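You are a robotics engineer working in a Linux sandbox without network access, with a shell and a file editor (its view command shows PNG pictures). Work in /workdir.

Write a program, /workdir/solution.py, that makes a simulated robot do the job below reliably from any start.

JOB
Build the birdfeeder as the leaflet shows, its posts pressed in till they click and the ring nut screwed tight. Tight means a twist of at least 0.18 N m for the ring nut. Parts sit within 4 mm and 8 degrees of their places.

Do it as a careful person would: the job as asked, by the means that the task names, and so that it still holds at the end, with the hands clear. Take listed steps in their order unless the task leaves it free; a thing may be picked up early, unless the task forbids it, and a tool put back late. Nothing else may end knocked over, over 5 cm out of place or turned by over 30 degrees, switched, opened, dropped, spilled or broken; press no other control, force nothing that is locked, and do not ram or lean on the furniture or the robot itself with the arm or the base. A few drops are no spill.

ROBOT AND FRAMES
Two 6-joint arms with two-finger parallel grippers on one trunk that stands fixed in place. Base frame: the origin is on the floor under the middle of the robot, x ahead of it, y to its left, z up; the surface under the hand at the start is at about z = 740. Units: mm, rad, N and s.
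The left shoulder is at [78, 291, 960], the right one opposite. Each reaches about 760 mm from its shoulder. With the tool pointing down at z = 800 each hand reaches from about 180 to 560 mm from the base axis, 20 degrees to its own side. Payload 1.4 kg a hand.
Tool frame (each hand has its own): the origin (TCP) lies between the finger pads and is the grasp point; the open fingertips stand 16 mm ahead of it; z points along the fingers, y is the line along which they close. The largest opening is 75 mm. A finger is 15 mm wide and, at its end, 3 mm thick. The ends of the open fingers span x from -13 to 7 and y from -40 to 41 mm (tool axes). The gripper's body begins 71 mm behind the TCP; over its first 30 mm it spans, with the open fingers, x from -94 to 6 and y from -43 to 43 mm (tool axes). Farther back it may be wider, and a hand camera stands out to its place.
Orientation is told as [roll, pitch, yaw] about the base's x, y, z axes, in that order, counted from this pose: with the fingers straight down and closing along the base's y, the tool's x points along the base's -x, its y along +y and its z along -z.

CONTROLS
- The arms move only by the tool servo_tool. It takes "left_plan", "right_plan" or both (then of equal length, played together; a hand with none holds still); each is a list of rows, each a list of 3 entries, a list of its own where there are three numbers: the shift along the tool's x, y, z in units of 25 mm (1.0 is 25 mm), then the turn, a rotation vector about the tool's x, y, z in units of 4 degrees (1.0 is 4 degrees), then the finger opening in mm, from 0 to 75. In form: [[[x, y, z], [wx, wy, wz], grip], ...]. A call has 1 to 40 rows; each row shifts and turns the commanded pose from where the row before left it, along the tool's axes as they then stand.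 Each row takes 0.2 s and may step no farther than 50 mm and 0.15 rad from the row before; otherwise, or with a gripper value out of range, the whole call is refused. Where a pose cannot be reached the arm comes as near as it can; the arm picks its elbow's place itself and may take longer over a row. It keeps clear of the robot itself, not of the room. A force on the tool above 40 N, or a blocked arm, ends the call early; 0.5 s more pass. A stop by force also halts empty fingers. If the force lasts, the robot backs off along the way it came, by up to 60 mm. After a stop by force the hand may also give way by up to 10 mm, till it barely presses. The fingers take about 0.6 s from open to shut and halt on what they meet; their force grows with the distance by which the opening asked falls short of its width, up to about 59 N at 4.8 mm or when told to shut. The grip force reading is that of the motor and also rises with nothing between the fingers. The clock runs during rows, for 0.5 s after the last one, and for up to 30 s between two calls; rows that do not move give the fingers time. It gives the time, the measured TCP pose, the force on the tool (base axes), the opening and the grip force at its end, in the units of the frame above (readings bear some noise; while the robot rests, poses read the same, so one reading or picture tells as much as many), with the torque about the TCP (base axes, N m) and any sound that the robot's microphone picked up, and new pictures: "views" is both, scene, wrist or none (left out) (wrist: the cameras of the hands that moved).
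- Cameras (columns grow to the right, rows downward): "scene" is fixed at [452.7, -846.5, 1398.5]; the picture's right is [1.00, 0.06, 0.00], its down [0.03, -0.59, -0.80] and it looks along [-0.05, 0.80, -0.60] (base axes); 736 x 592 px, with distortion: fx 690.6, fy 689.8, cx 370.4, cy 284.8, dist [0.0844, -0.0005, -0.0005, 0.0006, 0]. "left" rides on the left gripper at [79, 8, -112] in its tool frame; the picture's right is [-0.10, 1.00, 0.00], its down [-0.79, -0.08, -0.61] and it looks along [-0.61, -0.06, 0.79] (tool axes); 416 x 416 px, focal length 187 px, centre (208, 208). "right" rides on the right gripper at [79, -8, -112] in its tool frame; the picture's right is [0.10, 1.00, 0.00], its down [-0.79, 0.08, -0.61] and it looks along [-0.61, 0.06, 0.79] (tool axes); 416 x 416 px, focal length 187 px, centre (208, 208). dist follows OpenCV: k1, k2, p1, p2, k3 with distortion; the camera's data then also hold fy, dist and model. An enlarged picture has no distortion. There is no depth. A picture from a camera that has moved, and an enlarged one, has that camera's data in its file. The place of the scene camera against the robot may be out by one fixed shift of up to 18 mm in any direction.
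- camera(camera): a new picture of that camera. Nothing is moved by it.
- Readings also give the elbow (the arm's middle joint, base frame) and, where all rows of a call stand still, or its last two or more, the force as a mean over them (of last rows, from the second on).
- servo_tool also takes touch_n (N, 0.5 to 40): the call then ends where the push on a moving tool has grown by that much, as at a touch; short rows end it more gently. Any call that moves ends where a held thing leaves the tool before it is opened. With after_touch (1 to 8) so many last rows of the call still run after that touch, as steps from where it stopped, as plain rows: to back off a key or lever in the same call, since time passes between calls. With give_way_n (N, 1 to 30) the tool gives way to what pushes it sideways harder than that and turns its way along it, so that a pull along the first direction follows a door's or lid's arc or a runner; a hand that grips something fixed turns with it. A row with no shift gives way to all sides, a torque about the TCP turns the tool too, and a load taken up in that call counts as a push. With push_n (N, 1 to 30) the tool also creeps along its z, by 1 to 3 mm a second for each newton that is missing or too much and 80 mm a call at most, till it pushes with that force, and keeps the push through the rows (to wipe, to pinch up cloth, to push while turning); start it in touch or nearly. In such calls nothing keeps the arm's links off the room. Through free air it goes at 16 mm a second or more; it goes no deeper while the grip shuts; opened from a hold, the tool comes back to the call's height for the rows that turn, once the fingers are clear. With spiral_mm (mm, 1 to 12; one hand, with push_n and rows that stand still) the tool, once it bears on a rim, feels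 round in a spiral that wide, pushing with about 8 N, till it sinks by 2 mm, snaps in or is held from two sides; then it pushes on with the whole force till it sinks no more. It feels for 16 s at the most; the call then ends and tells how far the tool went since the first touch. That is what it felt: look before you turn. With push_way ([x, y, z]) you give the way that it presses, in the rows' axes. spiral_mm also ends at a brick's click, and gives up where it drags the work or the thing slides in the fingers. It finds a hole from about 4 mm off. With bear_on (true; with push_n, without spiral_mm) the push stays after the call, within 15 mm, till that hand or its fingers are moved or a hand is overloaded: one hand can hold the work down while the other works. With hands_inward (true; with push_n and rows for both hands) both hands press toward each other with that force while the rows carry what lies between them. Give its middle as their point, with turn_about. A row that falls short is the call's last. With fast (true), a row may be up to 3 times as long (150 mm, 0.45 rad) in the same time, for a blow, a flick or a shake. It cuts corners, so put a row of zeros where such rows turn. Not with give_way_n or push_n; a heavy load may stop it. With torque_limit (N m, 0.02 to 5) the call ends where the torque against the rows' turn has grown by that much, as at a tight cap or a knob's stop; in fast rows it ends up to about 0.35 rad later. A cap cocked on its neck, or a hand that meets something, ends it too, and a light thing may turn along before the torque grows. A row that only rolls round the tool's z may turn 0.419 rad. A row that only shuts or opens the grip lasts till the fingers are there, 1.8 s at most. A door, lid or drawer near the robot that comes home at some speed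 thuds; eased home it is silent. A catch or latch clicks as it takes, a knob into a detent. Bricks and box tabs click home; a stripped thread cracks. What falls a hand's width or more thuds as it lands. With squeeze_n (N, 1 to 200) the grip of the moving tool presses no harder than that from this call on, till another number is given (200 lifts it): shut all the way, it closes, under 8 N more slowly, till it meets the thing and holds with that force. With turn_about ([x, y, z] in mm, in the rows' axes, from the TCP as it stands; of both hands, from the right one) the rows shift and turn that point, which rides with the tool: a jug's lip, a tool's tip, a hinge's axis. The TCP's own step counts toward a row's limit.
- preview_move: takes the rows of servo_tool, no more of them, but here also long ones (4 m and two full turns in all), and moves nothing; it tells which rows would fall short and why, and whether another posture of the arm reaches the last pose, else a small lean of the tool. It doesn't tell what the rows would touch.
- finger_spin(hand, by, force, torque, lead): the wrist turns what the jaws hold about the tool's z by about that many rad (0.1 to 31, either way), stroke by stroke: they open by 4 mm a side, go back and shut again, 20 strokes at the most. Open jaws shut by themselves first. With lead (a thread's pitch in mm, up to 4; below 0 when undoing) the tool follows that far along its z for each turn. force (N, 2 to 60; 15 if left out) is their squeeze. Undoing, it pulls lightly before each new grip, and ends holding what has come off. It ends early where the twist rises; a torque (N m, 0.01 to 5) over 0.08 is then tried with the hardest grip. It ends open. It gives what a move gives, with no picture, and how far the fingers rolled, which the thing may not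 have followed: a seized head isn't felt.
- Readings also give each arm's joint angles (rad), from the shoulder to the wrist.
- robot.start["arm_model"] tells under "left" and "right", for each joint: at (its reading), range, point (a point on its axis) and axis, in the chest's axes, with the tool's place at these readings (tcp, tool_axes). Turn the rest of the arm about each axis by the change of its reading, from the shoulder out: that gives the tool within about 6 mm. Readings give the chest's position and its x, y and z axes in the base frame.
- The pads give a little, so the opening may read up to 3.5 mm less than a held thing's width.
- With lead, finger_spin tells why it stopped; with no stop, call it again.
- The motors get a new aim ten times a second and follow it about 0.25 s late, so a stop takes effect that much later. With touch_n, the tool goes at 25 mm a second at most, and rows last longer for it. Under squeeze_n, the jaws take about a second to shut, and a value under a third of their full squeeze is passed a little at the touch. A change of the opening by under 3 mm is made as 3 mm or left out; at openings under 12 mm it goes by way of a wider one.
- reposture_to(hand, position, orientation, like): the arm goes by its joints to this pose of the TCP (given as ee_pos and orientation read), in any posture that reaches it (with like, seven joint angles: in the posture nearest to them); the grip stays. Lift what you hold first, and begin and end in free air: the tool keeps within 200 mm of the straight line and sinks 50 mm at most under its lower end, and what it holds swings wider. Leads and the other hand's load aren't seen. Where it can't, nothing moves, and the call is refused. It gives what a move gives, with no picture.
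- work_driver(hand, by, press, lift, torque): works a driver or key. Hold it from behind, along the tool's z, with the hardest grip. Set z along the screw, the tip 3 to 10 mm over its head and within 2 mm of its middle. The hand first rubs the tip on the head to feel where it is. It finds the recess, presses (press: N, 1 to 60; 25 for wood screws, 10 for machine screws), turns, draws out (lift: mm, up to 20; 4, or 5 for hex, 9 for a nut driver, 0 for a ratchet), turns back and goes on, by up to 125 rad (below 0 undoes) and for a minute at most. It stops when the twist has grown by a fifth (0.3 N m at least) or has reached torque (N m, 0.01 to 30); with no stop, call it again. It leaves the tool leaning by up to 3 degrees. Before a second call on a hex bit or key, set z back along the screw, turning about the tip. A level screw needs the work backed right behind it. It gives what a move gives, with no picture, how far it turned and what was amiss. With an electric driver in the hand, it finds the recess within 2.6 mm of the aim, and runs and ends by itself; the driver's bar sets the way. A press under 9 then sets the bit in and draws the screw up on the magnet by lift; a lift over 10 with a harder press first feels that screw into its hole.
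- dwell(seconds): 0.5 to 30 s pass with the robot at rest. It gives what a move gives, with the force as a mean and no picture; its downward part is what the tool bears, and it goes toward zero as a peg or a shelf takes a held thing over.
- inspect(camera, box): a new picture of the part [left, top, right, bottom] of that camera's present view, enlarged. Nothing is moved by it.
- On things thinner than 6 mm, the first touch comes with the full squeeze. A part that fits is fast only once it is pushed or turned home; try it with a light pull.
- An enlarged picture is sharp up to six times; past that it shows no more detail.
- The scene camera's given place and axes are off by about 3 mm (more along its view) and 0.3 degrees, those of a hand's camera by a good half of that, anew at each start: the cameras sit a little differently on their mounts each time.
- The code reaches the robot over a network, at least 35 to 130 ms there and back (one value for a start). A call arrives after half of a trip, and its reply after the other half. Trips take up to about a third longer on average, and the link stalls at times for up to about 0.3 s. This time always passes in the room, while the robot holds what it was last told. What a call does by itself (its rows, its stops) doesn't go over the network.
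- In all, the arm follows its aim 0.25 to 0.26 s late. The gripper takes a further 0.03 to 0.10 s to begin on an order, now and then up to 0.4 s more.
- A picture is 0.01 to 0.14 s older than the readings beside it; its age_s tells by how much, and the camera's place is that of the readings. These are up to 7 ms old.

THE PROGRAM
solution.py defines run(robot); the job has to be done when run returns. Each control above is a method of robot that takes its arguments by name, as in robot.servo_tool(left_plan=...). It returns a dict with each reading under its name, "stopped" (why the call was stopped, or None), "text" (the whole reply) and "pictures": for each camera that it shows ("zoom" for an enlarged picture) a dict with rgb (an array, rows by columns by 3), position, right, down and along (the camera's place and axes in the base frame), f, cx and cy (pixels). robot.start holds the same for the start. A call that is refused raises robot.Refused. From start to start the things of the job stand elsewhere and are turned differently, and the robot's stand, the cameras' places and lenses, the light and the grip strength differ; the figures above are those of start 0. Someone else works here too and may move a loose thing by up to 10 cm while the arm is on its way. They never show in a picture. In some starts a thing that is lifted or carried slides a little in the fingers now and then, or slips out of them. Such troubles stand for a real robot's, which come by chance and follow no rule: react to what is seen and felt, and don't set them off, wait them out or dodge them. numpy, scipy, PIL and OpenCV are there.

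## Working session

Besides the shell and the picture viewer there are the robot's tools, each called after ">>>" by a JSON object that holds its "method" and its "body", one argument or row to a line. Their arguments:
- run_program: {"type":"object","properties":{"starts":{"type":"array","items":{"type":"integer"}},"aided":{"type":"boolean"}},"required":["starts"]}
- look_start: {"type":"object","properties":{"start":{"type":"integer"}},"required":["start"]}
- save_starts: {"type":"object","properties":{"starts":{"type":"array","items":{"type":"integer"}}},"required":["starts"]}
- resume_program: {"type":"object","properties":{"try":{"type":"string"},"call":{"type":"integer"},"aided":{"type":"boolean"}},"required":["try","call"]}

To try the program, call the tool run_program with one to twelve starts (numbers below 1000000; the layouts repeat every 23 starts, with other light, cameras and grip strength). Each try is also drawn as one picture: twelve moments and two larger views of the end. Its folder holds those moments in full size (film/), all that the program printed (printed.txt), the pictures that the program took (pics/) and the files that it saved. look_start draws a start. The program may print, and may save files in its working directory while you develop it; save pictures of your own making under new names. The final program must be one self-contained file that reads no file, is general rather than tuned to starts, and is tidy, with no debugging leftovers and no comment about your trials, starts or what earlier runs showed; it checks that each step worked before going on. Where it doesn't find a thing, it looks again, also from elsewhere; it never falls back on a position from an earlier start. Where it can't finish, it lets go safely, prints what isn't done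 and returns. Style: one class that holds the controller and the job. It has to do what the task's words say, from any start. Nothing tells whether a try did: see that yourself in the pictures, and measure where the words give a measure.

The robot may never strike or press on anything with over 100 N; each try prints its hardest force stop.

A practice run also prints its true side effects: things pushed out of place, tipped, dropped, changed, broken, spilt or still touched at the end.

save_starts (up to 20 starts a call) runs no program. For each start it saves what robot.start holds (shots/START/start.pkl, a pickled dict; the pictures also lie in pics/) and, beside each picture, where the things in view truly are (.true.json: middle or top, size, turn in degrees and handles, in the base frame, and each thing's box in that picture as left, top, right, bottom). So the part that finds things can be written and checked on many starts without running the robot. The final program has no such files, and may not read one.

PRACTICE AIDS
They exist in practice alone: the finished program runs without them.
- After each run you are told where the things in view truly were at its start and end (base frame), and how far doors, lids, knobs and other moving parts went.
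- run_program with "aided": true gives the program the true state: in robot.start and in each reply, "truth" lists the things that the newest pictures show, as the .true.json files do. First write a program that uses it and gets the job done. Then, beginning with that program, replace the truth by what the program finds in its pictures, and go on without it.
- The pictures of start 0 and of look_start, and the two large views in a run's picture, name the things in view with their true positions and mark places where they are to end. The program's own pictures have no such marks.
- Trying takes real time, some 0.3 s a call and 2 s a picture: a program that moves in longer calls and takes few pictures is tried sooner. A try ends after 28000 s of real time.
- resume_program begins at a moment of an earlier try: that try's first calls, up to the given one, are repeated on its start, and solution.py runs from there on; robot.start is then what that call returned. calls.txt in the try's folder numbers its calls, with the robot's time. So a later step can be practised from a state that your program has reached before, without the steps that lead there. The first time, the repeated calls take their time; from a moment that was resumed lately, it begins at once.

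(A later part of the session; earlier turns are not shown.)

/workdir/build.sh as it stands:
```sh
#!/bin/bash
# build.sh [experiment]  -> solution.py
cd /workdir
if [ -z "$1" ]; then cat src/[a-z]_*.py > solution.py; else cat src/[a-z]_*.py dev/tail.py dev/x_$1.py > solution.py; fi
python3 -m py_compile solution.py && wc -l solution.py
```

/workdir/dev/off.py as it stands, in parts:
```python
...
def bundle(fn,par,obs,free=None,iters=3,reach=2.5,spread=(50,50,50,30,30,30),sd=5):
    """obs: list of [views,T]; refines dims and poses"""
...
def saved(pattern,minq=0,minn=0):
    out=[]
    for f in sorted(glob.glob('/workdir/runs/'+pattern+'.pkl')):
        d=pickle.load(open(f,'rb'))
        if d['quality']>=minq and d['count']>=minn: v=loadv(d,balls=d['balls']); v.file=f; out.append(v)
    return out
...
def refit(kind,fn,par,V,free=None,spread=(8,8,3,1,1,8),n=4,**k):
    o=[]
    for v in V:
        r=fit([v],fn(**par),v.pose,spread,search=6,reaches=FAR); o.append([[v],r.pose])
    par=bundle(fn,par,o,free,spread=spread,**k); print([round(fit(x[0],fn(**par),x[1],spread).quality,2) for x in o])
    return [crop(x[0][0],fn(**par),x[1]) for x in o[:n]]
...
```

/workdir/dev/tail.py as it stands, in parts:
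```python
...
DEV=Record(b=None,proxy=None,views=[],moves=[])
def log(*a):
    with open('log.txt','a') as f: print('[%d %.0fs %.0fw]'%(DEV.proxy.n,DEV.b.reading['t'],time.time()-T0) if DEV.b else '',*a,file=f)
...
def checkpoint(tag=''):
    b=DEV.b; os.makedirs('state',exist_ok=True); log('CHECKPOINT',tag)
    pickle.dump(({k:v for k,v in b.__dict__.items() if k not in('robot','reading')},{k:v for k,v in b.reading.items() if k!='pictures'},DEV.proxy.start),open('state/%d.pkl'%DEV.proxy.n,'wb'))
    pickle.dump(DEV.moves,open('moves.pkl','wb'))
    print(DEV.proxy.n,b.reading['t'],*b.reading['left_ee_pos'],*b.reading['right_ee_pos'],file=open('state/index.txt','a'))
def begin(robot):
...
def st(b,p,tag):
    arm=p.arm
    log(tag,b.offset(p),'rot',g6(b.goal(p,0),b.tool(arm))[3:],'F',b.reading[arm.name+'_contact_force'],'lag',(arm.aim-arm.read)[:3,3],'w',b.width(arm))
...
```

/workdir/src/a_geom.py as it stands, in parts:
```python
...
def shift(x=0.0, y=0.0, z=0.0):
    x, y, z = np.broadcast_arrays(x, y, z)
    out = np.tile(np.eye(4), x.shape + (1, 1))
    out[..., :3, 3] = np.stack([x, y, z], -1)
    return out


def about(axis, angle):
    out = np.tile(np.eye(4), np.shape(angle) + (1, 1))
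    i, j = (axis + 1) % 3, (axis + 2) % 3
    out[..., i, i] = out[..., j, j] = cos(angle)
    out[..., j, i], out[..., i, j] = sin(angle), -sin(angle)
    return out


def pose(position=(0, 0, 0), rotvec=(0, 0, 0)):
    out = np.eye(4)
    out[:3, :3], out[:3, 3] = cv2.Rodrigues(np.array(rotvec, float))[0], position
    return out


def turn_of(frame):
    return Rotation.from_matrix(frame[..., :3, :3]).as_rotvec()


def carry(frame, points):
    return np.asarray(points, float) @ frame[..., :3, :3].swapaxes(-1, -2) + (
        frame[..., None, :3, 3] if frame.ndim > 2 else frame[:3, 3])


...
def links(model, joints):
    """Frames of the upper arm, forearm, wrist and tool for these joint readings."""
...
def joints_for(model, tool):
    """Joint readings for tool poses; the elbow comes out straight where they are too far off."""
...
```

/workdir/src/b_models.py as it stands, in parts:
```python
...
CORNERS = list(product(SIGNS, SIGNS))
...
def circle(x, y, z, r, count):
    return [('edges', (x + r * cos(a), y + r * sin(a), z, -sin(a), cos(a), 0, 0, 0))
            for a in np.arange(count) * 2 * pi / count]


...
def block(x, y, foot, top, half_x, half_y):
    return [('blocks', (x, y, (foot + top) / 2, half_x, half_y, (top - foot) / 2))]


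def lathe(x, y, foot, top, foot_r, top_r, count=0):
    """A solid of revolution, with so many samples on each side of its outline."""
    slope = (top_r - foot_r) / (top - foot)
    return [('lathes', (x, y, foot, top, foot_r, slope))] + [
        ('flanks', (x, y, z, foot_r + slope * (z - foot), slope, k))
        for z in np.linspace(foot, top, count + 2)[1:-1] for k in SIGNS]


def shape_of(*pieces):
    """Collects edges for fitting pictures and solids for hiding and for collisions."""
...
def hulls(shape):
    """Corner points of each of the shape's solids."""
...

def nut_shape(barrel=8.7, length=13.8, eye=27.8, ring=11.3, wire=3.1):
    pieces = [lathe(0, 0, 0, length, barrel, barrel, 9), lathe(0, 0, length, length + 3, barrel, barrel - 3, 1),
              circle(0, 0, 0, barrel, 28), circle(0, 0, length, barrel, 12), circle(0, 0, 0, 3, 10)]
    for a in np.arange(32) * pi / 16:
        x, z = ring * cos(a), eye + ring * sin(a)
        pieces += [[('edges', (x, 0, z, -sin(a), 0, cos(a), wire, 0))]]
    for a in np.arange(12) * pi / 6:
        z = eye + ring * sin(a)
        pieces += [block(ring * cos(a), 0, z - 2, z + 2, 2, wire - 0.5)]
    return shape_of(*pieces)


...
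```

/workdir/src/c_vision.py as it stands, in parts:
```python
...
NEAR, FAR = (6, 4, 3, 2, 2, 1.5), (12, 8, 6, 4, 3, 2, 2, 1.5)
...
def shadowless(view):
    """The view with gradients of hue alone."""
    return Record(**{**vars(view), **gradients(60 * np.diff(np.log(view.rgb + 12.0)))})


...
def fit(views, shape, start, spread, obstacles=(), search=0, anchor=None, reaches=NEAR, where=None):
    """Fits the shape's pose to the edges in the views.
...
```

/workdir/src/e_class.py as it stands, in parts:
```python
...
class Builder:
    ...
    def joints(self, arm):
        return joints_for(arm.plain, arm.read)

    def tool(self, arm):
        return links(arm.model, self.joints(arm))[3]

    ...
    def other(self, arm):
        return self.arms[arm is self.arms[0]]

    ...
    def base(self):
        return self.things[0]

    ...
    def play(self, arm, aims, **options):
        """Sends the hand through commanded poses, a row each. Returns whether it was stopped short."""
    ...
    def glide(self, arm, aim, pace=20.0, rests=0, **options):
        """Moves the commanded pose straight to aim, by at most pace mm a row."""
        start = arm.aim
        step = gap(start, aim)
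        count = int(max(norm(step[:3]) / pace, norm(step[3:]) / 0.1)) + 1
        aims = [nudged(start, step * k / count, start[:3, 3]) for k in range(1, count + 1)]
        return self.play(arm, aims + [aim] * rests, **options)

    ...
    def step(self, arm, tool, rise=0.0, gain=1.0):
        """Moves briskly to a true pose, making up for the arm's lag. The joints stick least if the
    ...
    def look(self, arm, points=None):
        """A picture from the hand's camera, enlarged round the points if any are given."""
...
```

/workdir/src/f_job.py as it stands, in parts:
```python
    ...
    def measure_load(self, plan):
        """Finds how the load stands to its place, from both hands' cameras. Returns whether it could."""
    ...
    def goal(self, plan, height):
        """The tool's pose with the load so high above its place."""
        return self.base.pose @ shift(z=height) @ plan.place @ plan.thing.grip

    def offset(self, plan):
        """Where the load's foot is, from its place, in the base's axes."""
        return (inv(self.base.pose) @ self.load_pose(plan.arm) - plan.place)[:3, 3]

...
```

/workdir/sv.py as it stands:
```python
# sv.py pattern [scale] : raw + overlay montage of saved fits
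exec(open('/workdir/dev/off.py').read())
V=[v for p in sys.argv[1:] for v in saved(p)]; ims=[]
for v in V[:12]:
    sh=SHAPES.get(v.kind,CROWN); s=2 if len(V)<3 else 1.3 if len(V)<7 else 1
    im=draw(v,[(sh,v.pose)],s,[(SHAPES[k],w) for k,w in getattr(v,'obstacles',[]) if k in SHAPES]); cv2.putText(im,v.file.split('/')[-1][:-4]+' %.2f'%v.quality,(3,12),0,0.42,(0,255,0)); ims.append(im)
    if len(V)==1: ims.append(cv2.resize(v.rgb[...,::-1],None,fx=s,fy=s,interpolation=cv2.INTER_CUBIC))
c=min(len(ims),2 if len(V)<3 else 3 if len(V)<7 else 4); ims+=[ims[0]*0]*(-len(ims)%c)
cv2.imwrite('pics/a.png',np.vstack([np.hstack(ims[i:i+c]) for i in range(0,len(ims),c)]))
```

View /workdir/pics/a.png

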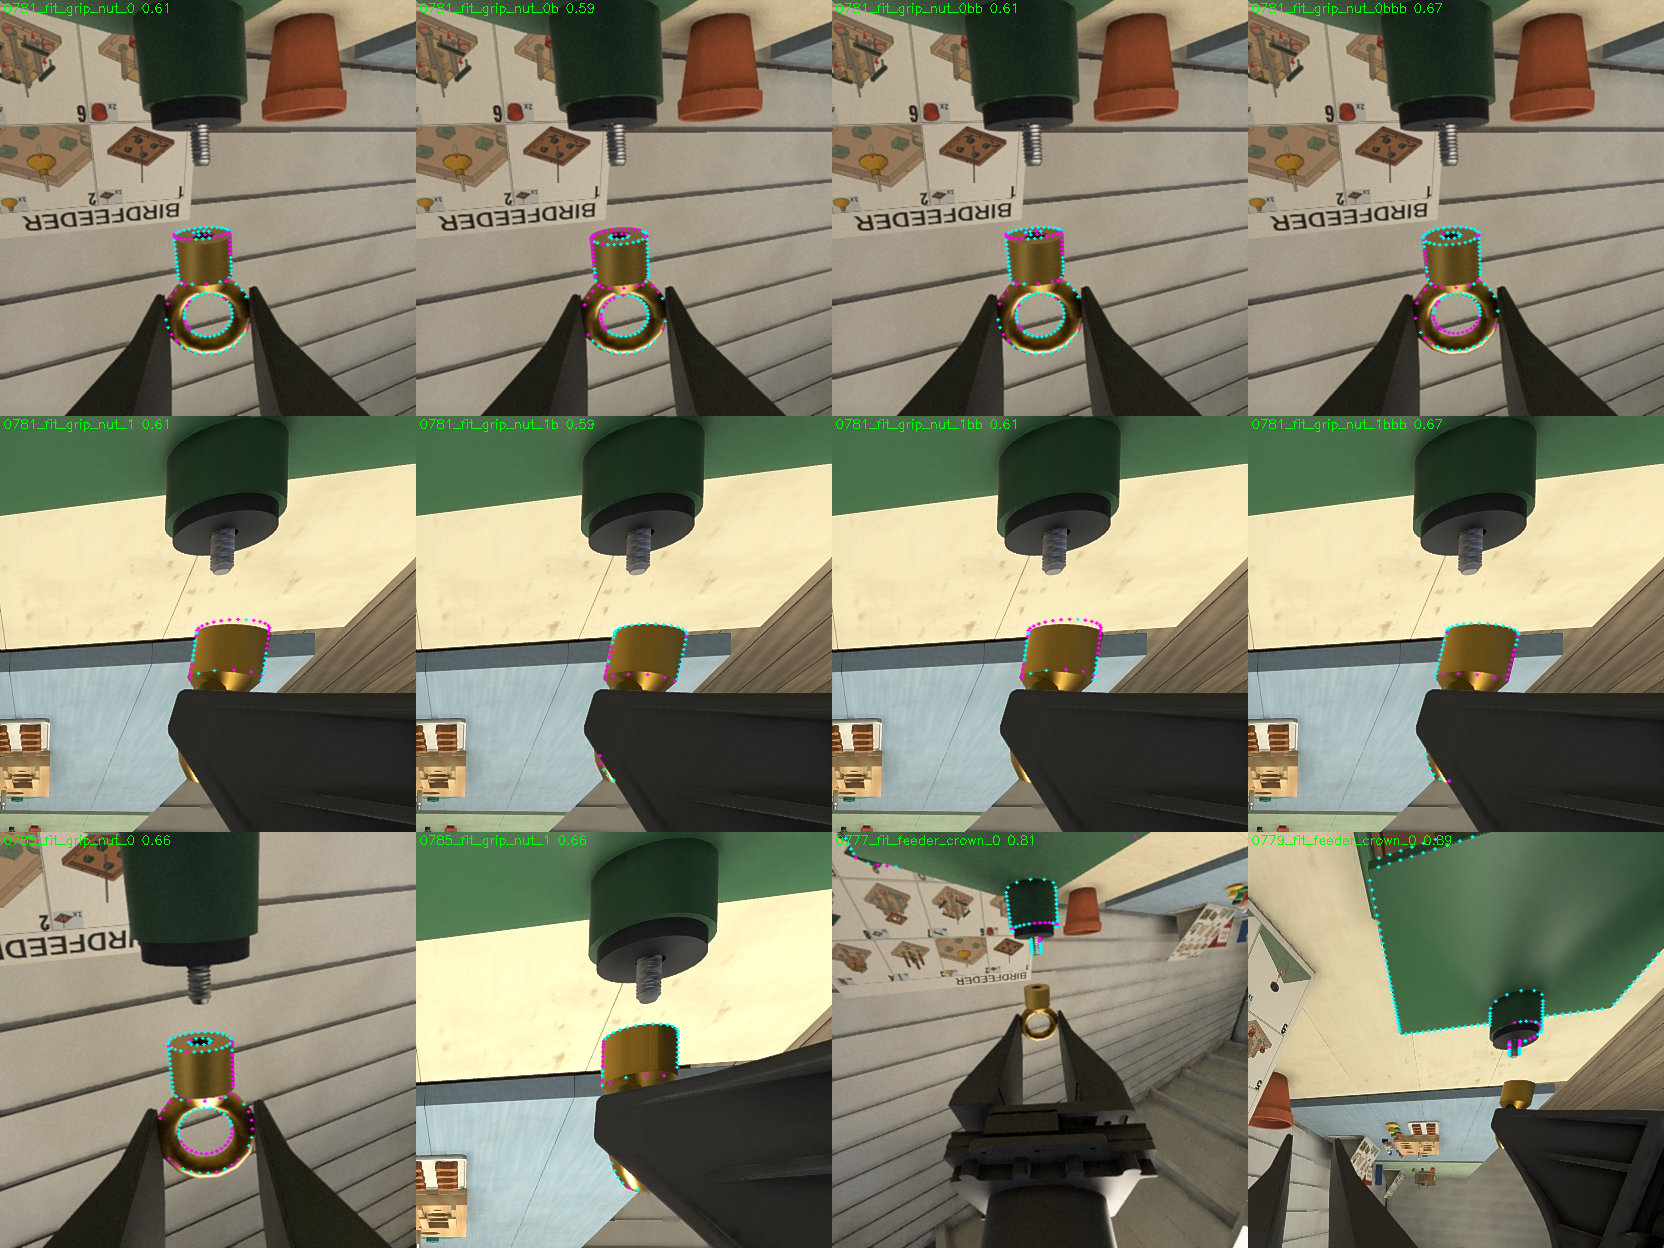

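```bash
cd /workdir && cat dev/off.py | cut -c1-260 | sed -n 1,110p
```

```text
import sys,json,glob,time,pickle
for f in sorted(glob.glob('/workdir/src/[a-d]_*.py')): exec(compile(open(f).read(),f,'exec'))
SIDE={'left':1,'right':-1}
np.set_printoptions(precision=2,suppress=True,linewidth=170)
def truth(k):
    T={}
    for f in sorted(glob.glob(f'/workdir/shots/{k}/pics/*.true.json')):
        for t in json.load(open(f))['things']: T[(t['name'],tuple(t['centre']))]=t
    return from_truth(T.values())
def from_truth(L):
    W=[]
    for t in L:
        kind=t['name'].split()[-1]; x,y,_=t['centre']; a=radians(t['yaw'])
        if kind=='post':
            rack=shift(x,y,TABLE)@about(2,a+pi/2)@shift(0,-105); W.append(('rack',rack))
            for kk in RACK_PLACES: W+=[(kk,rack@p) for p in RACK_PLACES[kk]]
        elif kind!='pane' and kind in SHAPES: W.append((kind,shift(x,y,TABLE)@about(2,a)))
    return W
def ty(T):
    z=T[:3,2]; y=T[:3,1]; yaw=np.arctan2(-y[0],y[1]); return '%d/%d'%(np.degrees(yaw),np.degrees(np.arctan2(z[0]*cos(yaw)+z[1]*sin(yaw),-z[2])))
def draw(v,items,scale=2,obstacles=()):
    im=cv2.resize(v.rgb[...,::-1],None,fx=scale,fy=scale,interpolation=cv2.INTER_CUBIC)
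    for sh,T in items:
        P,uv,n=samples(v,sh,T,obstacles)
        if not len(P): continue
        d,w=nearest_edges(v,uv,n,2)
        for p,dd,ww in zip((uv+0.5)*scale-0.5,d,w):
            cv2.circle(im,tuple(np.round(p*16).astype(int).tolist()),18,(255,255,0) if abs(dd)<1.2 and ww>0.2 else (255,0,255),-1,cv2.LINE_AA,4)
    return im
def campose(p):
    T=np.eye(4); T[:3,:3]=Rotation.from_matrix(np.array([p['right'],p['down'],p['along']],float).T).as_matrix(); T[:3,3]=p['position']; return T
def toolpose(r,h):
    T=np.eye(4); T[:3,:3]=Rotation.from_euler('xyz',r[h+'_orientation']).as_matrix(); T[:3,3]=r[h+'_ee_pos']; return T@about(1,pi)
sys.path.insert(0,'/workdir'); from mont import mont
NOB=np.zeros((0,4))
def start_views(k):
    s=pickle.load(open(f'/workdir/shots/{k}/start.pkl','rb')); out=[]
    for h in SIDE:
        p=s['pictures'][h]; v=view_of(p,campose(p),placed_balls(toolpose(s,h),hand_balls(SIDE[h],75))); v.hand=h; v.mount=inv(toolpose(s,h))@v.camera; v.k=k
        v.truth=json.load(open(f'/workdir/shots/{k}/pics/000_{h}.true.json'))['things']; out.append(v)
    return out
SHOTS=sorted(int(f.split('/')[-1]) for f in glob.glob('/workdir/shots/*'))
def bundle(fn,par,obs,free=None,iters=3,reach=2.5,spread=(50,50,50,30,30,30),sd=5):
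    """obs: list of [views,T]; refines dims and poses"""
    par=dict(par); keys=free or list(par); p0=np.array([par[k] for k in keys],float); T0=[o[1] for o in obs]; Wp=1/np.r_[spread[:3],radians(spread[3:])]
    for it in range(iters):
        sh=fn(**par); data=[]
        for k,(vs,T) in enumerate(obs):
            for v in vs:
                P,uv,n=samples(v,sh,T)
                if len(P)<3: continue
                allp=outline(sh,carry(inv(T),v.camera[:3,3]))[0]; idx=norm(P[:,None]-allp,axis=2).argmin(1)
                d,w=nearest_edges(v,uv,n,reach); data.append((k,v,idx,uv+d[:,None]*n,n,w))
        def res(p,xs):
            s=fn(**{**par,**dict(zip(keys,p))}); out=[]
            for k,v,idx,tg,n,w in data:
                T=nudged(obs[k][1],xs[k],obs[k][1][:3,3]); P=outline(s,carry(inv(T),v.camera[:3,3]))[0][idx]
                out.append(((tg-pixels(v,carry(T,P)))*n).sum(1))
            return np.concatenate(out)
        p=np.array([par[k] for k in keys],float); xs=np.zeros((len(obs),6)); W=np.concatenate([d[5] for d in data]); own=np.concatenate([[d[0]]*len(d[2]) for d in data])
        for inner in range(3):
            r=res(p,xs); J=np.zeros((len(r),len(p)+6*len(obs)))
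            for i in range(len(p)):
                q=p.copy(); q[i]+=1e-3; J[:,i]=(res(q,xs)-r)/1e-3
            for i in range(6):
                x=xs.copy(); x[:,i]+=1e-4; J[np.arange(len(r)),len(p)+6*own+i]=(res(p,x)-r)/1e-4
            w=W/(1+(r/(reach*0.3))**2)**2; pr=np.r_[np.full(len(p),1/sd**2),np.tile(Wp**2,len(obs))]; dev=np.r_[p-p0,np.ravel([gap(a,o[1])+x for a,o,x in zip(T0,obs,xs)])]
            H=J.T@(J*w[:,None])+np.diag(pr); dx=-np.linalg.solve(H,J.T@(w*r)+pr*dev); p+=dx[:len(p)]; xs+=dx[len(p):].reshape(-1,6)
        par.update(zip(keys,p))
        for k in range(len(obs)): obs[k][1]=nudged(obs[k][1],xs[k],obs[k][1][:3,3])
    e=np.sqrt(np.diag(inv(H)))[:len(p)]*0.4
    print('rms %.2f in %.2f'%(np.sqrt((w*r*r).sum()/w.sum()),(np.abs(r)<1).mean()),' '.join('%s=%.2f(%.2f)'%(k,par[k],x) for k,x in zip(keys,e)))
    return par
def loadv(d,camera=None,balls=NOB):
    v=view_of(dict(rgb=cv2.imdecode(d['png'],1),f=d['f'],cx=d['centre'][0]+.5,cy=d['centre'][1]+.5),d['camera'] if camera is None else camera,balls); v.__dict__.update({k:x for k,x in d.items() if k not in('png','camera','f','centre','balls')}); return v
def saved(pattern,minq=0,minn=0):
    out=[]
    for f in sorted(glob.glob('/workdir/runs/'+pattern+'.pkl')):
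        d=pickle.load(open(f,'rb'))
        if d['quality']>=minq and d['count']>=minn: v=loadv(d,balls=d['balls']); v.file=f; out.append(v)
    return out
def crop(v,sh,T,size=380,obstacles=()):
    uv=pixels(v,carry(T,np.vstack(hulls(sh)))).clip(0,len(v.rgb)); c=(uv.min(0)+uv.max(0))/2; half=np.ptp(uv,axis=0).max()/2+8; s=size/2/half
    M=np.array([[s,0,size/2-s*c[0]],[0,s,size/2-s*c[1]]]); im=cv2.warpAffine(v.rgb[...,::-1],M,(size,size),flags=cv2.INTER_CUBIC)
    P,uv,n=samples(v,sh,T,obstacles)
    if not len(P): return im
    d,w=nearest_edges(v,uv,n,2)
    for p,dd,ww in zip(uv*s+M[:,2],d,w): cv2.circle(im,tuple(np.round(p*16).astype(int).tolist()),16,(255,255,0) if abs(dd)<1.2 and ww>0.2 else (255,0,255),-1,cv2.LINE_AA,4)
    return im
def refit(kind,fn,par,V,free=None,spread=(8,8,3,1,1,8),n=4,**k):
    o=[]
    for v in V:
        r=fit([v],fn(**par),v.pose,spread,search=6,reaches=FAR); o.append([[v],r.pose])
    par=bundle(fn,par,o,free,spread=spread,**k); print([round(fit(x[0],fn(**par),x[1],spread).quality,2) for x in o])
    return [crop(x[0][0],fn(**par),x[1]) for x in o[:n]]
def scatter(sets,xl,yl,size=250):
    im=np.full((size,size,3),255,np.uint8); f=lambda x,y:(int((x/xl+1)*size/2),int((1-y/yl)*size/2))
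    for g in np.arange(-100,101,10): cv2.line(im,f(g,-yl),f(g,yl),(0,0,0) if g==0 else (220,)*3); cv2.line(im,f(-xl,g),f(xl,g),(0,0,0) if g==0 else (220,)*3)
    for (X,Y),c in zip(sets,((255,0,0),(0,0,255),(0,150,0))):
        for x,y in zip(X,Y): cv2.circle(im,f(x,y),2,c,-1)
    return cv2.copyMakeBorder(im,2,2,2,2,0)
def pairs(kind,runs='*',minq=0.6,every=1):
    o=[]
    for f in sorted(glob.glob('/workdir/runs/%s/v/*measure_load_%s_0.pkl'%(runs,kind)))[::every]:
        a,b=(pickle.load(open(x,'rb')) for x in (f,f.replace('_0.pkl','_1.pkl')))
        if a['quality']>=minq: o.append([[loadv(x,balls=x['balls']) for x in (a,b)],a['pose']])
    return o
def pic(f):
    d=json.load(open(f[:-4]+'.json')); d['rgb']=cv2.imread(f)[...,::-1].copy(); return view_of(d,campose(d),NOB)
```

```bash
cd /workdir && cat > /tmp/n1.py <<'EOF'
exec(open('/workdir/dev/off.py').read())
def nut2(barrel=8.7,length=13.8,eye=27.8,ring=11.3,wire=3.1,bore=3.2,neck=5.7,cone=3,ch=3.9):
    pieces=[lathe(0,0,0,length,barrel,barrel,9),lathe(0,0,length,length+cone,barrel,neck,1),circle(0,0,0,barrel,28),circle(0,0,length,barrel,12),circle(0,0,0,ch,10)]
    for a in np.arange(32)*pi/16:
        x,z=ring*cos(a),eye+ring*sin(a); pieces+=[[('edges',(x,0,z,-sin(a),0,cos(a),wire,0))]]
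    for a in np.arange(12)*pi/6:
        z=eye+ring*sin(a); pieces+=[block(ring*cos(a),0,z-2,z+2,2,wire-0.5)]
    return shape_of(*pieces)
V=saved('037_start0/v/*measure_nut*')+saved('038_start0/v/*measure_nut*')+saved('038_start0/v/0781_fit_grip_nut_?bbb')+saved('038_start0/v/0785_fit_grip_nut_?')
par=dict(barrel=8.7,length=13.8,eye=27.8,ring=11.3,wire=3.1,ch=3.9)
for mode in (0,1):
    W=[shadowless(v) if mode else v for v in V]
    ims=refit('nut',nut2,par,W,['length','eye','ring','wire','ch'],spread=(8,8,8,8,8,8),n=8)
    if not mode: A=ims
ims=A+[A[0]*0]+ims+[A[0]*0]
cv2.imwrite('pics/a.png',np.vstack([np.hstack(ims[i:i+4]) for i in range(0,16,4)]))
EOF
python3 /tmp/n1.py
```

```text
rms 0.32 in 0.74 length=14.01(0.04) eye=27.63(0.04) ring=11.36(0.02) wire=3.18(0.01) ch=3.80(0.03)
[np.float64(0.8), np.float64(0.78), np.float64(0.79), np.float64(0.82), np.float64(0.84), np.float64(0.81), np.float64(0.88)]
rms 0.33 in 0.72 length=14.01(0.06) eye=28.07(0.04) ring=11.47(0.02) wire=3.11(0.01) ch=3.77(0.06)
[np.float64(0.7), np.float64(0.72), np.float64(0.73), np.float64(0.74), np.float64(0.88), np.float64(0.7), np.float64(0.9)]
```

View /workdir/pics/a.png

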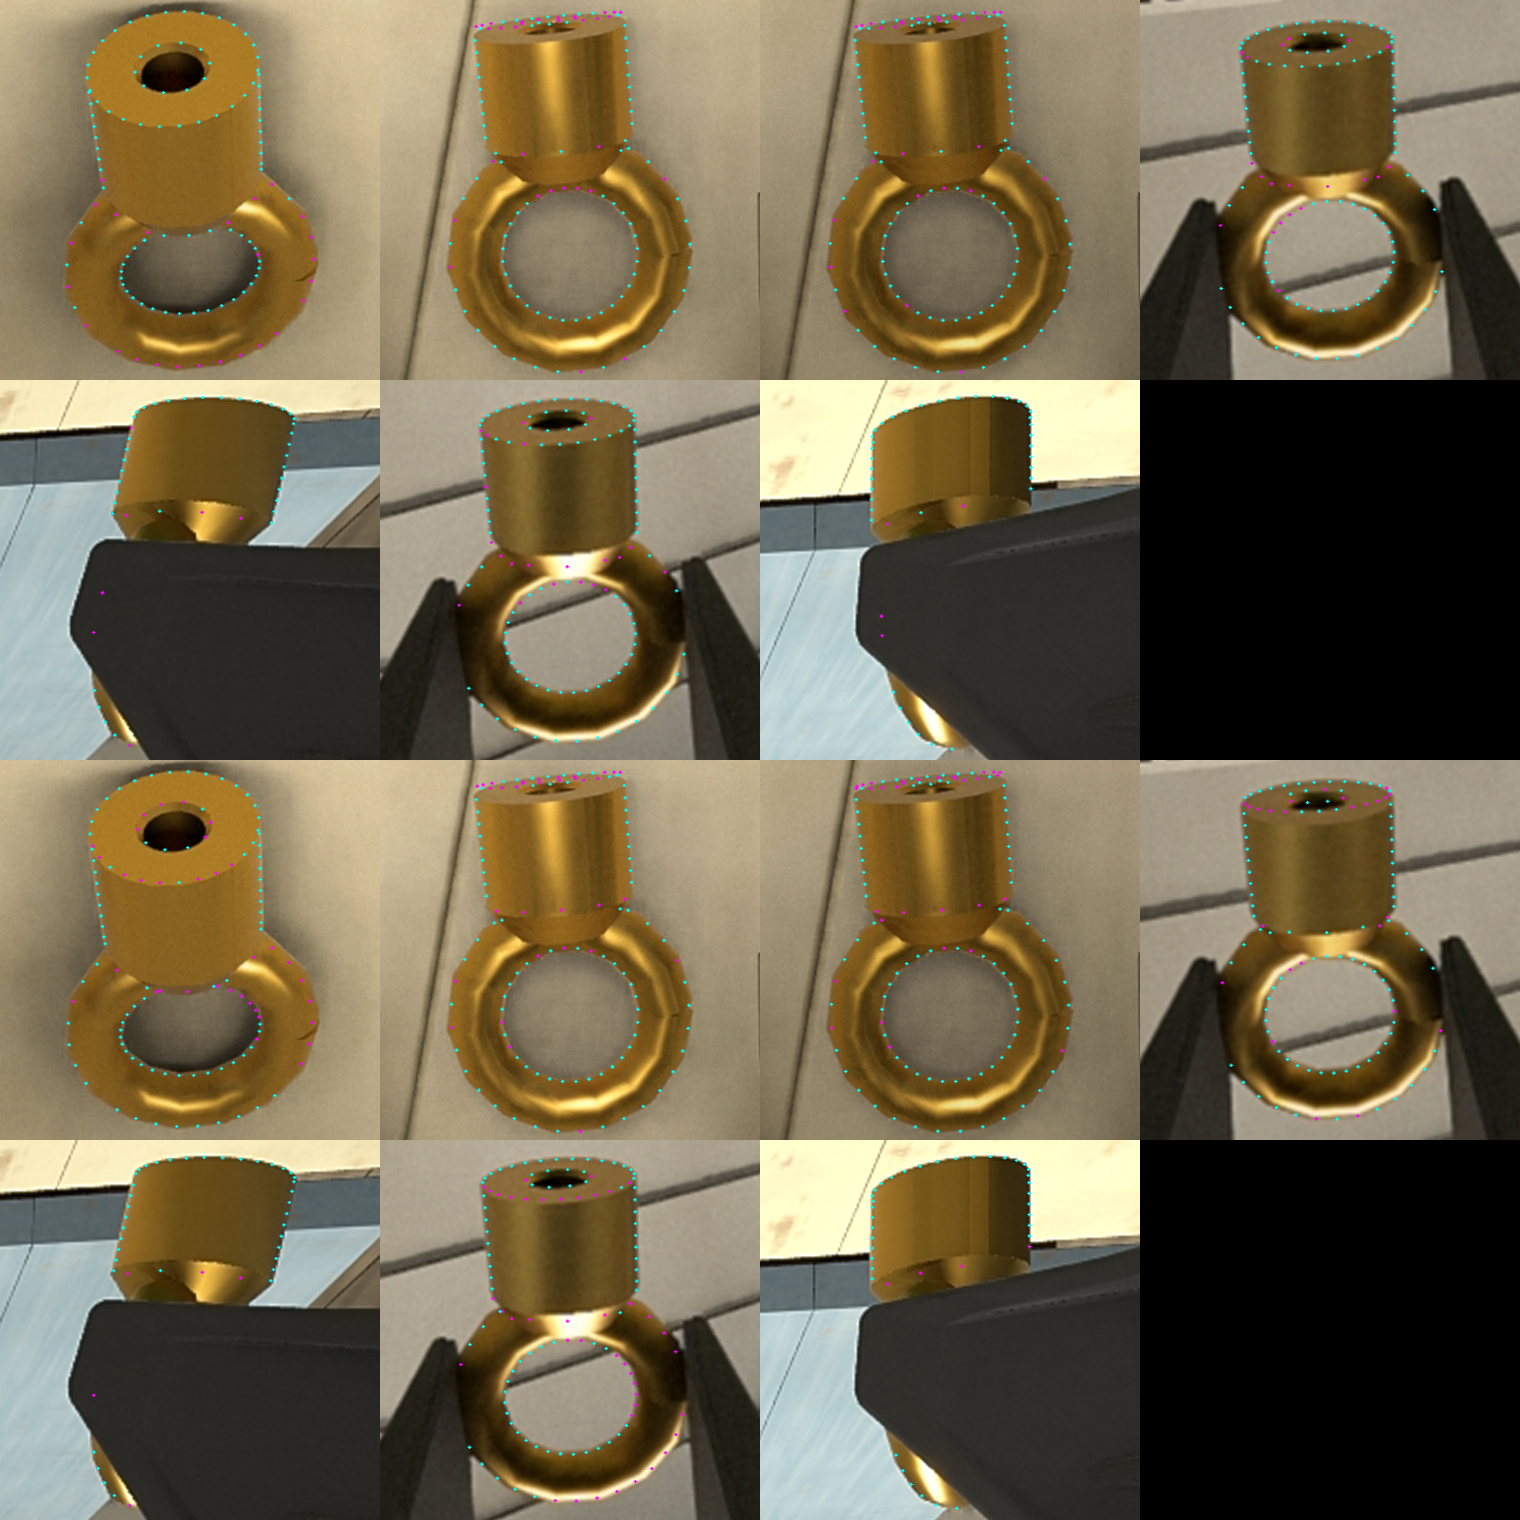

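```bash
cd /workdir && python3 - <<'EOF'
p='src/b_models.py'; s=open(p).read()
s=s.replace("def nut_shape(barrel=8.7, length=13.8, eye=27.8, ring=11.3, wire=3.1):","def nut_shape(barrel=8.7, length=14, eye=27.8, ring=11.4, wire=3.15):").replace("circle(0, 0, 0, 3, 10)]","circle(0, 0, 0, 3.8, 10)]")
open(p,'w').write(s)
EOF
cat > dev/x_nut2.py <<'EOF'
def tr(b,p,tag):
    r=b.robot.camera(camera=b.other(p.arm).name); T={t['name']:t for t in r.get('truth') or []}
    log(tag,'TRUTH',{k.split()[-1]:(v.get('centre'),v.get('yaw')) for k,v in T.items() if k.split()[-1] in('nut','washer')})
    return T
def snap(b,p,tag):
    for a in (p.arm,b.other(p.arm)):
        v=b.look(a,carry(b.base.pose,[(i*20,j*20,z) for i,j in CORNERS for z in (200,262)])); os.makedirs('s',exist_ok=True); cv2.imwrite('s/%04d_%s.png'%(DEV.proxy.n,tag),v.rgb[...,::-1])
def swing(b,p,angle,sink,**k):
    arm=p.arm; start=b.tool(arm); lag=joints_for(arm.plain,arm.aim)-b.joints(arm)
    n=int(abs(angle)/0.09)+1; A=np.linspace(0,angle,n+1)[1:]
    tools=b.base.pose@about(2,A)@shift(z=-sink*A/angle)@inv(b.base.pose)@start
    return b.play(arm,links(arm.plain,joints_for(arm.model,tools)+lag)[3],**k)
def run(robot):
    b,resumed=begin(robot); p=b.p; arm=p.arm
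    try:
        T=tr(b,p,'start'); log([v for k,v in T.items() if 'nut' in k or 'washer' in k or 'base' in k])
        b.step(arm,b.goal(p,13))
        for i in range(6):
            b.measure_load(p); tr(b,p,'above')
            if norm(b.offset(p)[:2])<0.6: break
            b.step(arm,b.goal(p,13),12,0.8)
        snap(b,p,'above'); checkpoint('above')
        for i in range(4):
            b.glide(arm,shift(z=-2.5)@arm.aim,5); b.measure_load(p); tr(b,p,'down'); snap(b,p,'down')
        checkpoint('down')
        for i in range(3):
            swing(b,p,-radians(40),0.2); st(b,p,'swung'); log(b.reading[arm.name+'_torque']); tr(b,p,'swung'); snap(b,p,'swung')
        checkpoint('swung')
    except Exception: log(traceback.format_exc()); print('EXC'); checkpoint('exc')
EOF
./build.sh nut2
```

```text
1679 solution.py
```

>>> {"method": "resume_program", "body": {
  "try": "038_start0",
  "call": 785,
  "aided": true
}}

```text
start 0: the program ran to its end; ended at 1138 s after 7 calls; force stops 0; side effects: birds nut is still touched; picture: runs/039_start0/film.png
truly, at the start (base frame, mm): birdfeeder base middle [435.0, 100.0, 851.0], turned -90.0 degrees; seed cone middle [310.0, 356.0, 761.0], turned 91.0 degrees; amber pane middle [468.0, -137.0, 798.0], turned -91.0 degrees; bird perch middle [251.0, -178.0, 761.0], turned -146.0 degrees; amber pane middle [467.0, -261.0, 798.0], turned -91.0 degrees; bird perch middle [589.0, 35.0, 761.0], turned -104.0 degrees; amber pane middle [416.0, -137.0, 798.0], turned -91.0 degrees; bird perch middle [252.0, 0.0, 761.0], turned -43.0 degrees; amber pane middle [415.0, -261.0, 798.0], turned -91.0 degrees; bird perch middle [654.0, -365.0, 761.0], turned -112.0 degrees; jelly cup middle [609.0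, 178.0, 753.0], turned 144.0 degrees; jelly cup middle [259.0, 202.0, 753.0], turned -123.0 degrees; top frame middle [291.0, 491.0, 746.0], turned -169.0 degrees; birdfeeder roof middle [606.0, 424.0, 773.0], turned -77.0 degrees; roof washer middle [252.0, 98.0, 742.0], turned 177.0 degrees; corner post middle [526.0, -95.0, 812.0], turned -91.0 degrees
truly, at the end (base frame, mm): birdfeeder base middle [439.0, 101.0, 851.0], turned -91.0 degrees; seed cone middle [439.0, 101.0, 769.0], turned 166.0 degrees; bird perch middle [547.0, 100.0, 769.0], turned -91.0 degrees; bird perch middle [439.0, -6.0, 769.0], turned 179.0 degrees; amber pane middle [438.0, 56.0, 818.0], turned 179.0 degrees; bird perch middle [332.0, 102.0, 769.0], turned -91.0 degrees; jelly cup middle [362.0, 180.0, 761.0], turned 102.0 degrees; jelly cup middle [360.0, 24.0, 761.0], turned -171.0 degrees; birdfeeder roof middle [439.0, 100.0, 913.0], turned -91.0 degrees; roof washer middle [439.0, 100.0, 949.0], turned -139.0 degrees; corner post middle [484.0, 55.0, 816.0], turned -1.0 degrees; corner post middle [394.0, 56.0, 816.0], turned -89.0 degrees; ring nut middle [442.0, 98.0, 984.0], turned 123.0 degrees; leaflet middle [796.0, 79.0, 873.0], turned -77.0 degrees; parts holder middle [420.0, -199.0, 749.0], turned -91.0 degrees
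EXC
```

```bash
cd /workdir && cut -c1-900 runs/039_start0/log.txt | tail -32
```

```text
[789 1134s 27w]   fit fit_grip nut q0.61 94 [-1.88  0.3   3.69  0.14 -9.99 -0.39]
[789 1134s 27w]   fit fit_grip nut q0.58 91 [ 3.57  0.39 -4.74 -0.26  6.47  0.45]
[789 1134s 27w]   fit fit_grip nut q0.36 58 [-3.85  0.22  6.6   0.01 -6.48  1.19]
[789 1134s 27w]   fit fit_grip nut q0.63 94 [ 7.5   0.42 -7.67 -0.23 13.81  0.07]
[789 1134s 28w]   fit fit_grip nut q0.28 39 [-5.93 -0.13 -1.75 -0.74 -6.54 -1.13]
[789 1134s 28w]   fit fit_grip nut q0.42 54 [ 6.78  0.59  2.22 -0.32  3.72  0.39]
[789 1134s 28w]   fit fit_grip nut q0.15 21 [0.48 1.67 3.33 0.25 0.14 0.6 ]
[789 1134s 28w]   fit fit_grip nut q0.46 59 [ 9.41  0.62  3.17 -0.63  2.46  0.49]
[789 1134s 28w]   fit fit_grip nut q0.62 95 [ 0.25  2.91 -0.5  -0.35 -0.9   0.64]
[789 1134s 28w]   fit fit_grip nut q0.59 89 [ 0.24 -2.22 -0.34  0.48 -1.13 -0.92]
[789 1134s 28w]   fit fit_grip nut q0.58 89 [ 0.22  5.41  0.09 -1.19 -0.87  1.19]
[789 1134s 28w]   fit fit_grip nut q0.57 85 [ 0.3  -4.67  0.41  1.07 -1.62 -1.37]
[789 1134s 28w]   fit fit_grip nut q0.56 87 [ 0.24  7.74  1.   -1.62  0.03  1.68]
[789 1134s 28w]   fit fit_grip nut q0.52 82 [ 0.37 -6.97  1.55  1.44 -2.22 -1.3 ]
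[789 1134s 29w]   fit fit_grip nut q0.50 78 [ 0.24 10.07  2.65 -2.16 -0.17  1.47]
[789 1134s 29w]   fit fit_grip nut q0.46 74 [ 0.27 -9.43  3.52  1.74 -3.28 -2.75]
[789 1134s 29w]   seen True [-2.33  0.49 13.17] rot [ 1.02 -1.39 -9.39] F [-0.7, 3.1, 0.8] lag [-0.24  2.42  0.63] w 28.5
[790 1134s 31w] above TRUTH {'washer': ([439.0, 100.0, 949.0], -139.0), 'nut': ([439.0, 103.0, 986.0], 121.0)}
[791 1134s 32w]    reply {'left hand out of reach, approached as far as the arm can': "row 1 (row 1: the arm can't take that pose from this posture; short by 4.0 mm and 0.035 rad)"} []
[791 1137s 32w]     glide<step [ 0.76  1.05 15.47] rot [ 0.46 -0.92 -8.09] F [-0.8, 2.5, 0.9] lag [0. 0. 0.] w 28.5
[792 1137s 34w]    reply {'left hand out of reach, approached as far as the arm can': "row 1 (row 1: the arm can't take that pose from this posture; short by 5.0 mm and 0.07 rad)"} []
[792 1138s 34w] Traceback (most recent call last):
  File "solution.py", line 1671, in run
    b.step(arm,b.goal(p,13),12,0.8)
    ~~~~~~^^^^^^^^^^^^^^^^^^^^^^^^^
  File "solution.py", line 1643, in g
    r=f(self,arm,*a,**k); p=getattr(self,'p',None)
  File "solution.py", line 1067, in step
    raise RuntimeError('the %s hand met something' % arm.name)
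RuntimeError: the left hand met something

[792 1138s 34w] CHECKPOINT exc
```

```bash
cd /workdir && cut -c1-1500 runs/039_start0/log.txt | head -12; python3 sv.py '039_start0/v/0789*grip_nut_?' '039_start0/v/078[89]*feeder*'
```

```text
[785 1133s 24w] resumed 038_start0 785 1132.6 [array([-0.4,  0. , -0.6]), array([0. , 0.2, 0.3])]
[786 1133s 25w] start TRUTH {'washer': ([439.0, 100.0, 949.0], -139.0), 'nut': ([440.0, 102.0, 994.0], 121.0)}
[786 1133s 25w] [{'name': 'birdfeeder base', 'centre': [439.0, 101.0, 851.0], 'size': [230.0, 230.0, 222.0], 'yaw': -91.0, 'tilt': 0, 'foot_top_z': [740.0, 962.0]}, {'name': 'roof washer', 'centre': [439.0, 100.0, 949.0], 'size': [26.0, 25.0, 5.0], 'yaw': -139.0, 'tilt': 0, 'foot_top_z': [946.0, 951.0]}, {'name': 'ring nut', 'centre': [440.0, 102.0, 994.0], 'size': [32.0, 18.0, 45.0], 'yaw': 121.0, 'tilt': 1, 'foot_top_z': [972.0, 1017.0]}]
[787 1134s 26w]     step<run [-1.48 -0.35 15.08] rot [ 0.2  -0.09  0.18] F [-0.7, 3.1, 0.8] lag [ 0.11  2.01 -0.6 ] w 28.5
[787 1134s 26w] measure_load 
[788 1134s 26w]   fit fit_feeder crown q0.80 37 [-1.27 -1.23  0.45  0.02  0.02 -0.  ]
[789 1134s 27w]   fit fit_feeder crown q0.93 69 [-0.13 -0.03 -0.    0.01  0.03  0.03]
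[789 1134s 27w]   fit fit_grip nut q0.62 95 [ 0.31  0.31 -0.74 -0.04 -0.17 -0.34]
[789 1134s 27w]   fit fit_grip nut q0.61 94 [-1.88  0.3   3.69  0.14 -9.99 -0.39]
[789 1134s 27w]   fit fit_grip nut q0.58 91 [ 3.57  0.39 -4.74 -0.26  6.47  0.45]
[789 1134s 27w]   fit fit_grip nut q0.36 58 [-3.85  0.22  6.6   0.01 -6.48  1.19]
[789 1134s 27w]   fit fit_grip nut q0.63 94 [ 7.5   0.42 -7.67 -0.23 13.81  0.07]
```

View /workdir/pics/a.png

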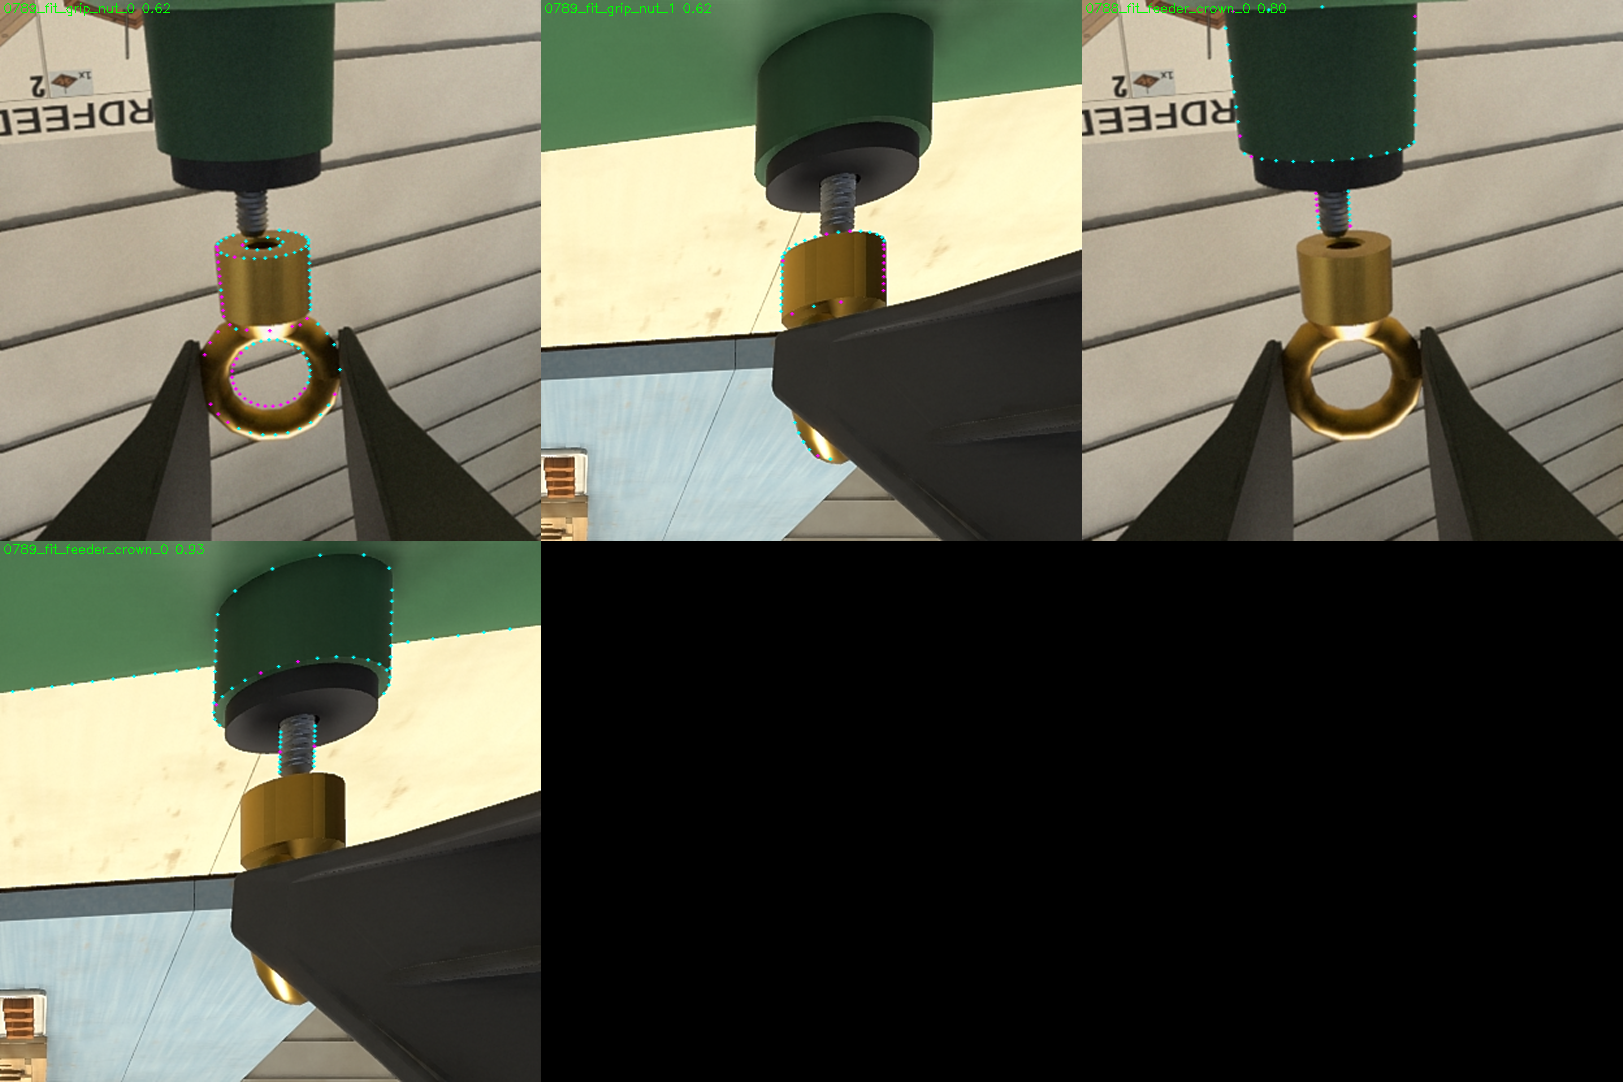

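```bash
cd /workdir && cat > /tmp/n2.py <<'EOF'
exec(open('/tmp/n1.py').read().split('V=saved')[0])
def sc(s=1,**k): return nut2(**{n:v*s for n,v in dict(barrel=8.7,length=14,eye=27.8,ring=11.4,wire=3.15,neck=5.7,cone=3,ch=3.8).items()})
for pat in ('038_start0/v/0781_fit_grip_nut_?bbb','038_start0/v/0785_fit_grip_nut_?','039_start0/v/0789_fit_grip_nut_?'):
    V=saved(pat); o=[[V,V[0].pose]]
    par=bundle(sc,dict(s=1.04),o,iters=6,spread=(3,3,3,3,5,3)); print(fit(V,sc(**par),o[0][1],(3,3,3,3,5,3)).quality, o[0][1][:3,3],np.degrees(turn_of(o[0][1]@inv(V[0].pose))))
V=saved('037_start0/v/*measure_nut*')+saved('038_start0/v/*measure_nut*')
for v in V:
  for s in (1,1.04,1.06):
    r=fit([shadowless(v)],sc(s),v.pose,(8,8,20,10,10,8),search=6,reaches=FAR); print(s,round(r.quality,2),carry(r.pose,np.vstack(hulls(sc(s))))[:,2].min().round(1),np.degrees(np.arcsin(r.pose[2,2])).round(1),end=' | ')
  print()
EOF
python3 /tmp/n2.py
```

```text
rms 0.31 in 0.69 s=1.02(0.00)
0.7142857142857143 [24.62  0.71 14.39] [-0.56 -1.11  0.33]
rms 0.29 in 0.75 s=1.03(0.00)
0.7974683544303798 [24.36  0.69 15.14] [ 0.46 -0.9  -0.17]
rms 0.31 in 0.69 s=1.02(0.00)
0.7307692307692307 [24.86  0.76 13.88] [-0.38 -0.56  0.14]
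1 0.66 741.8 -10.9 | 1.04 0.66 735.4 -11.0 | 1.06 0.66 732.3 -11.0 | 
1 0.74 743.0 -6.6 | 1.04 0.74 735.2 -6.6 | 1.06 0.74 731.2 -6.6 | 
1 0.7 740.3 -2.6 | 1.04 0.72 732.8 -3.0 | 1.06 0.73 729.0 -3.1 | 
```

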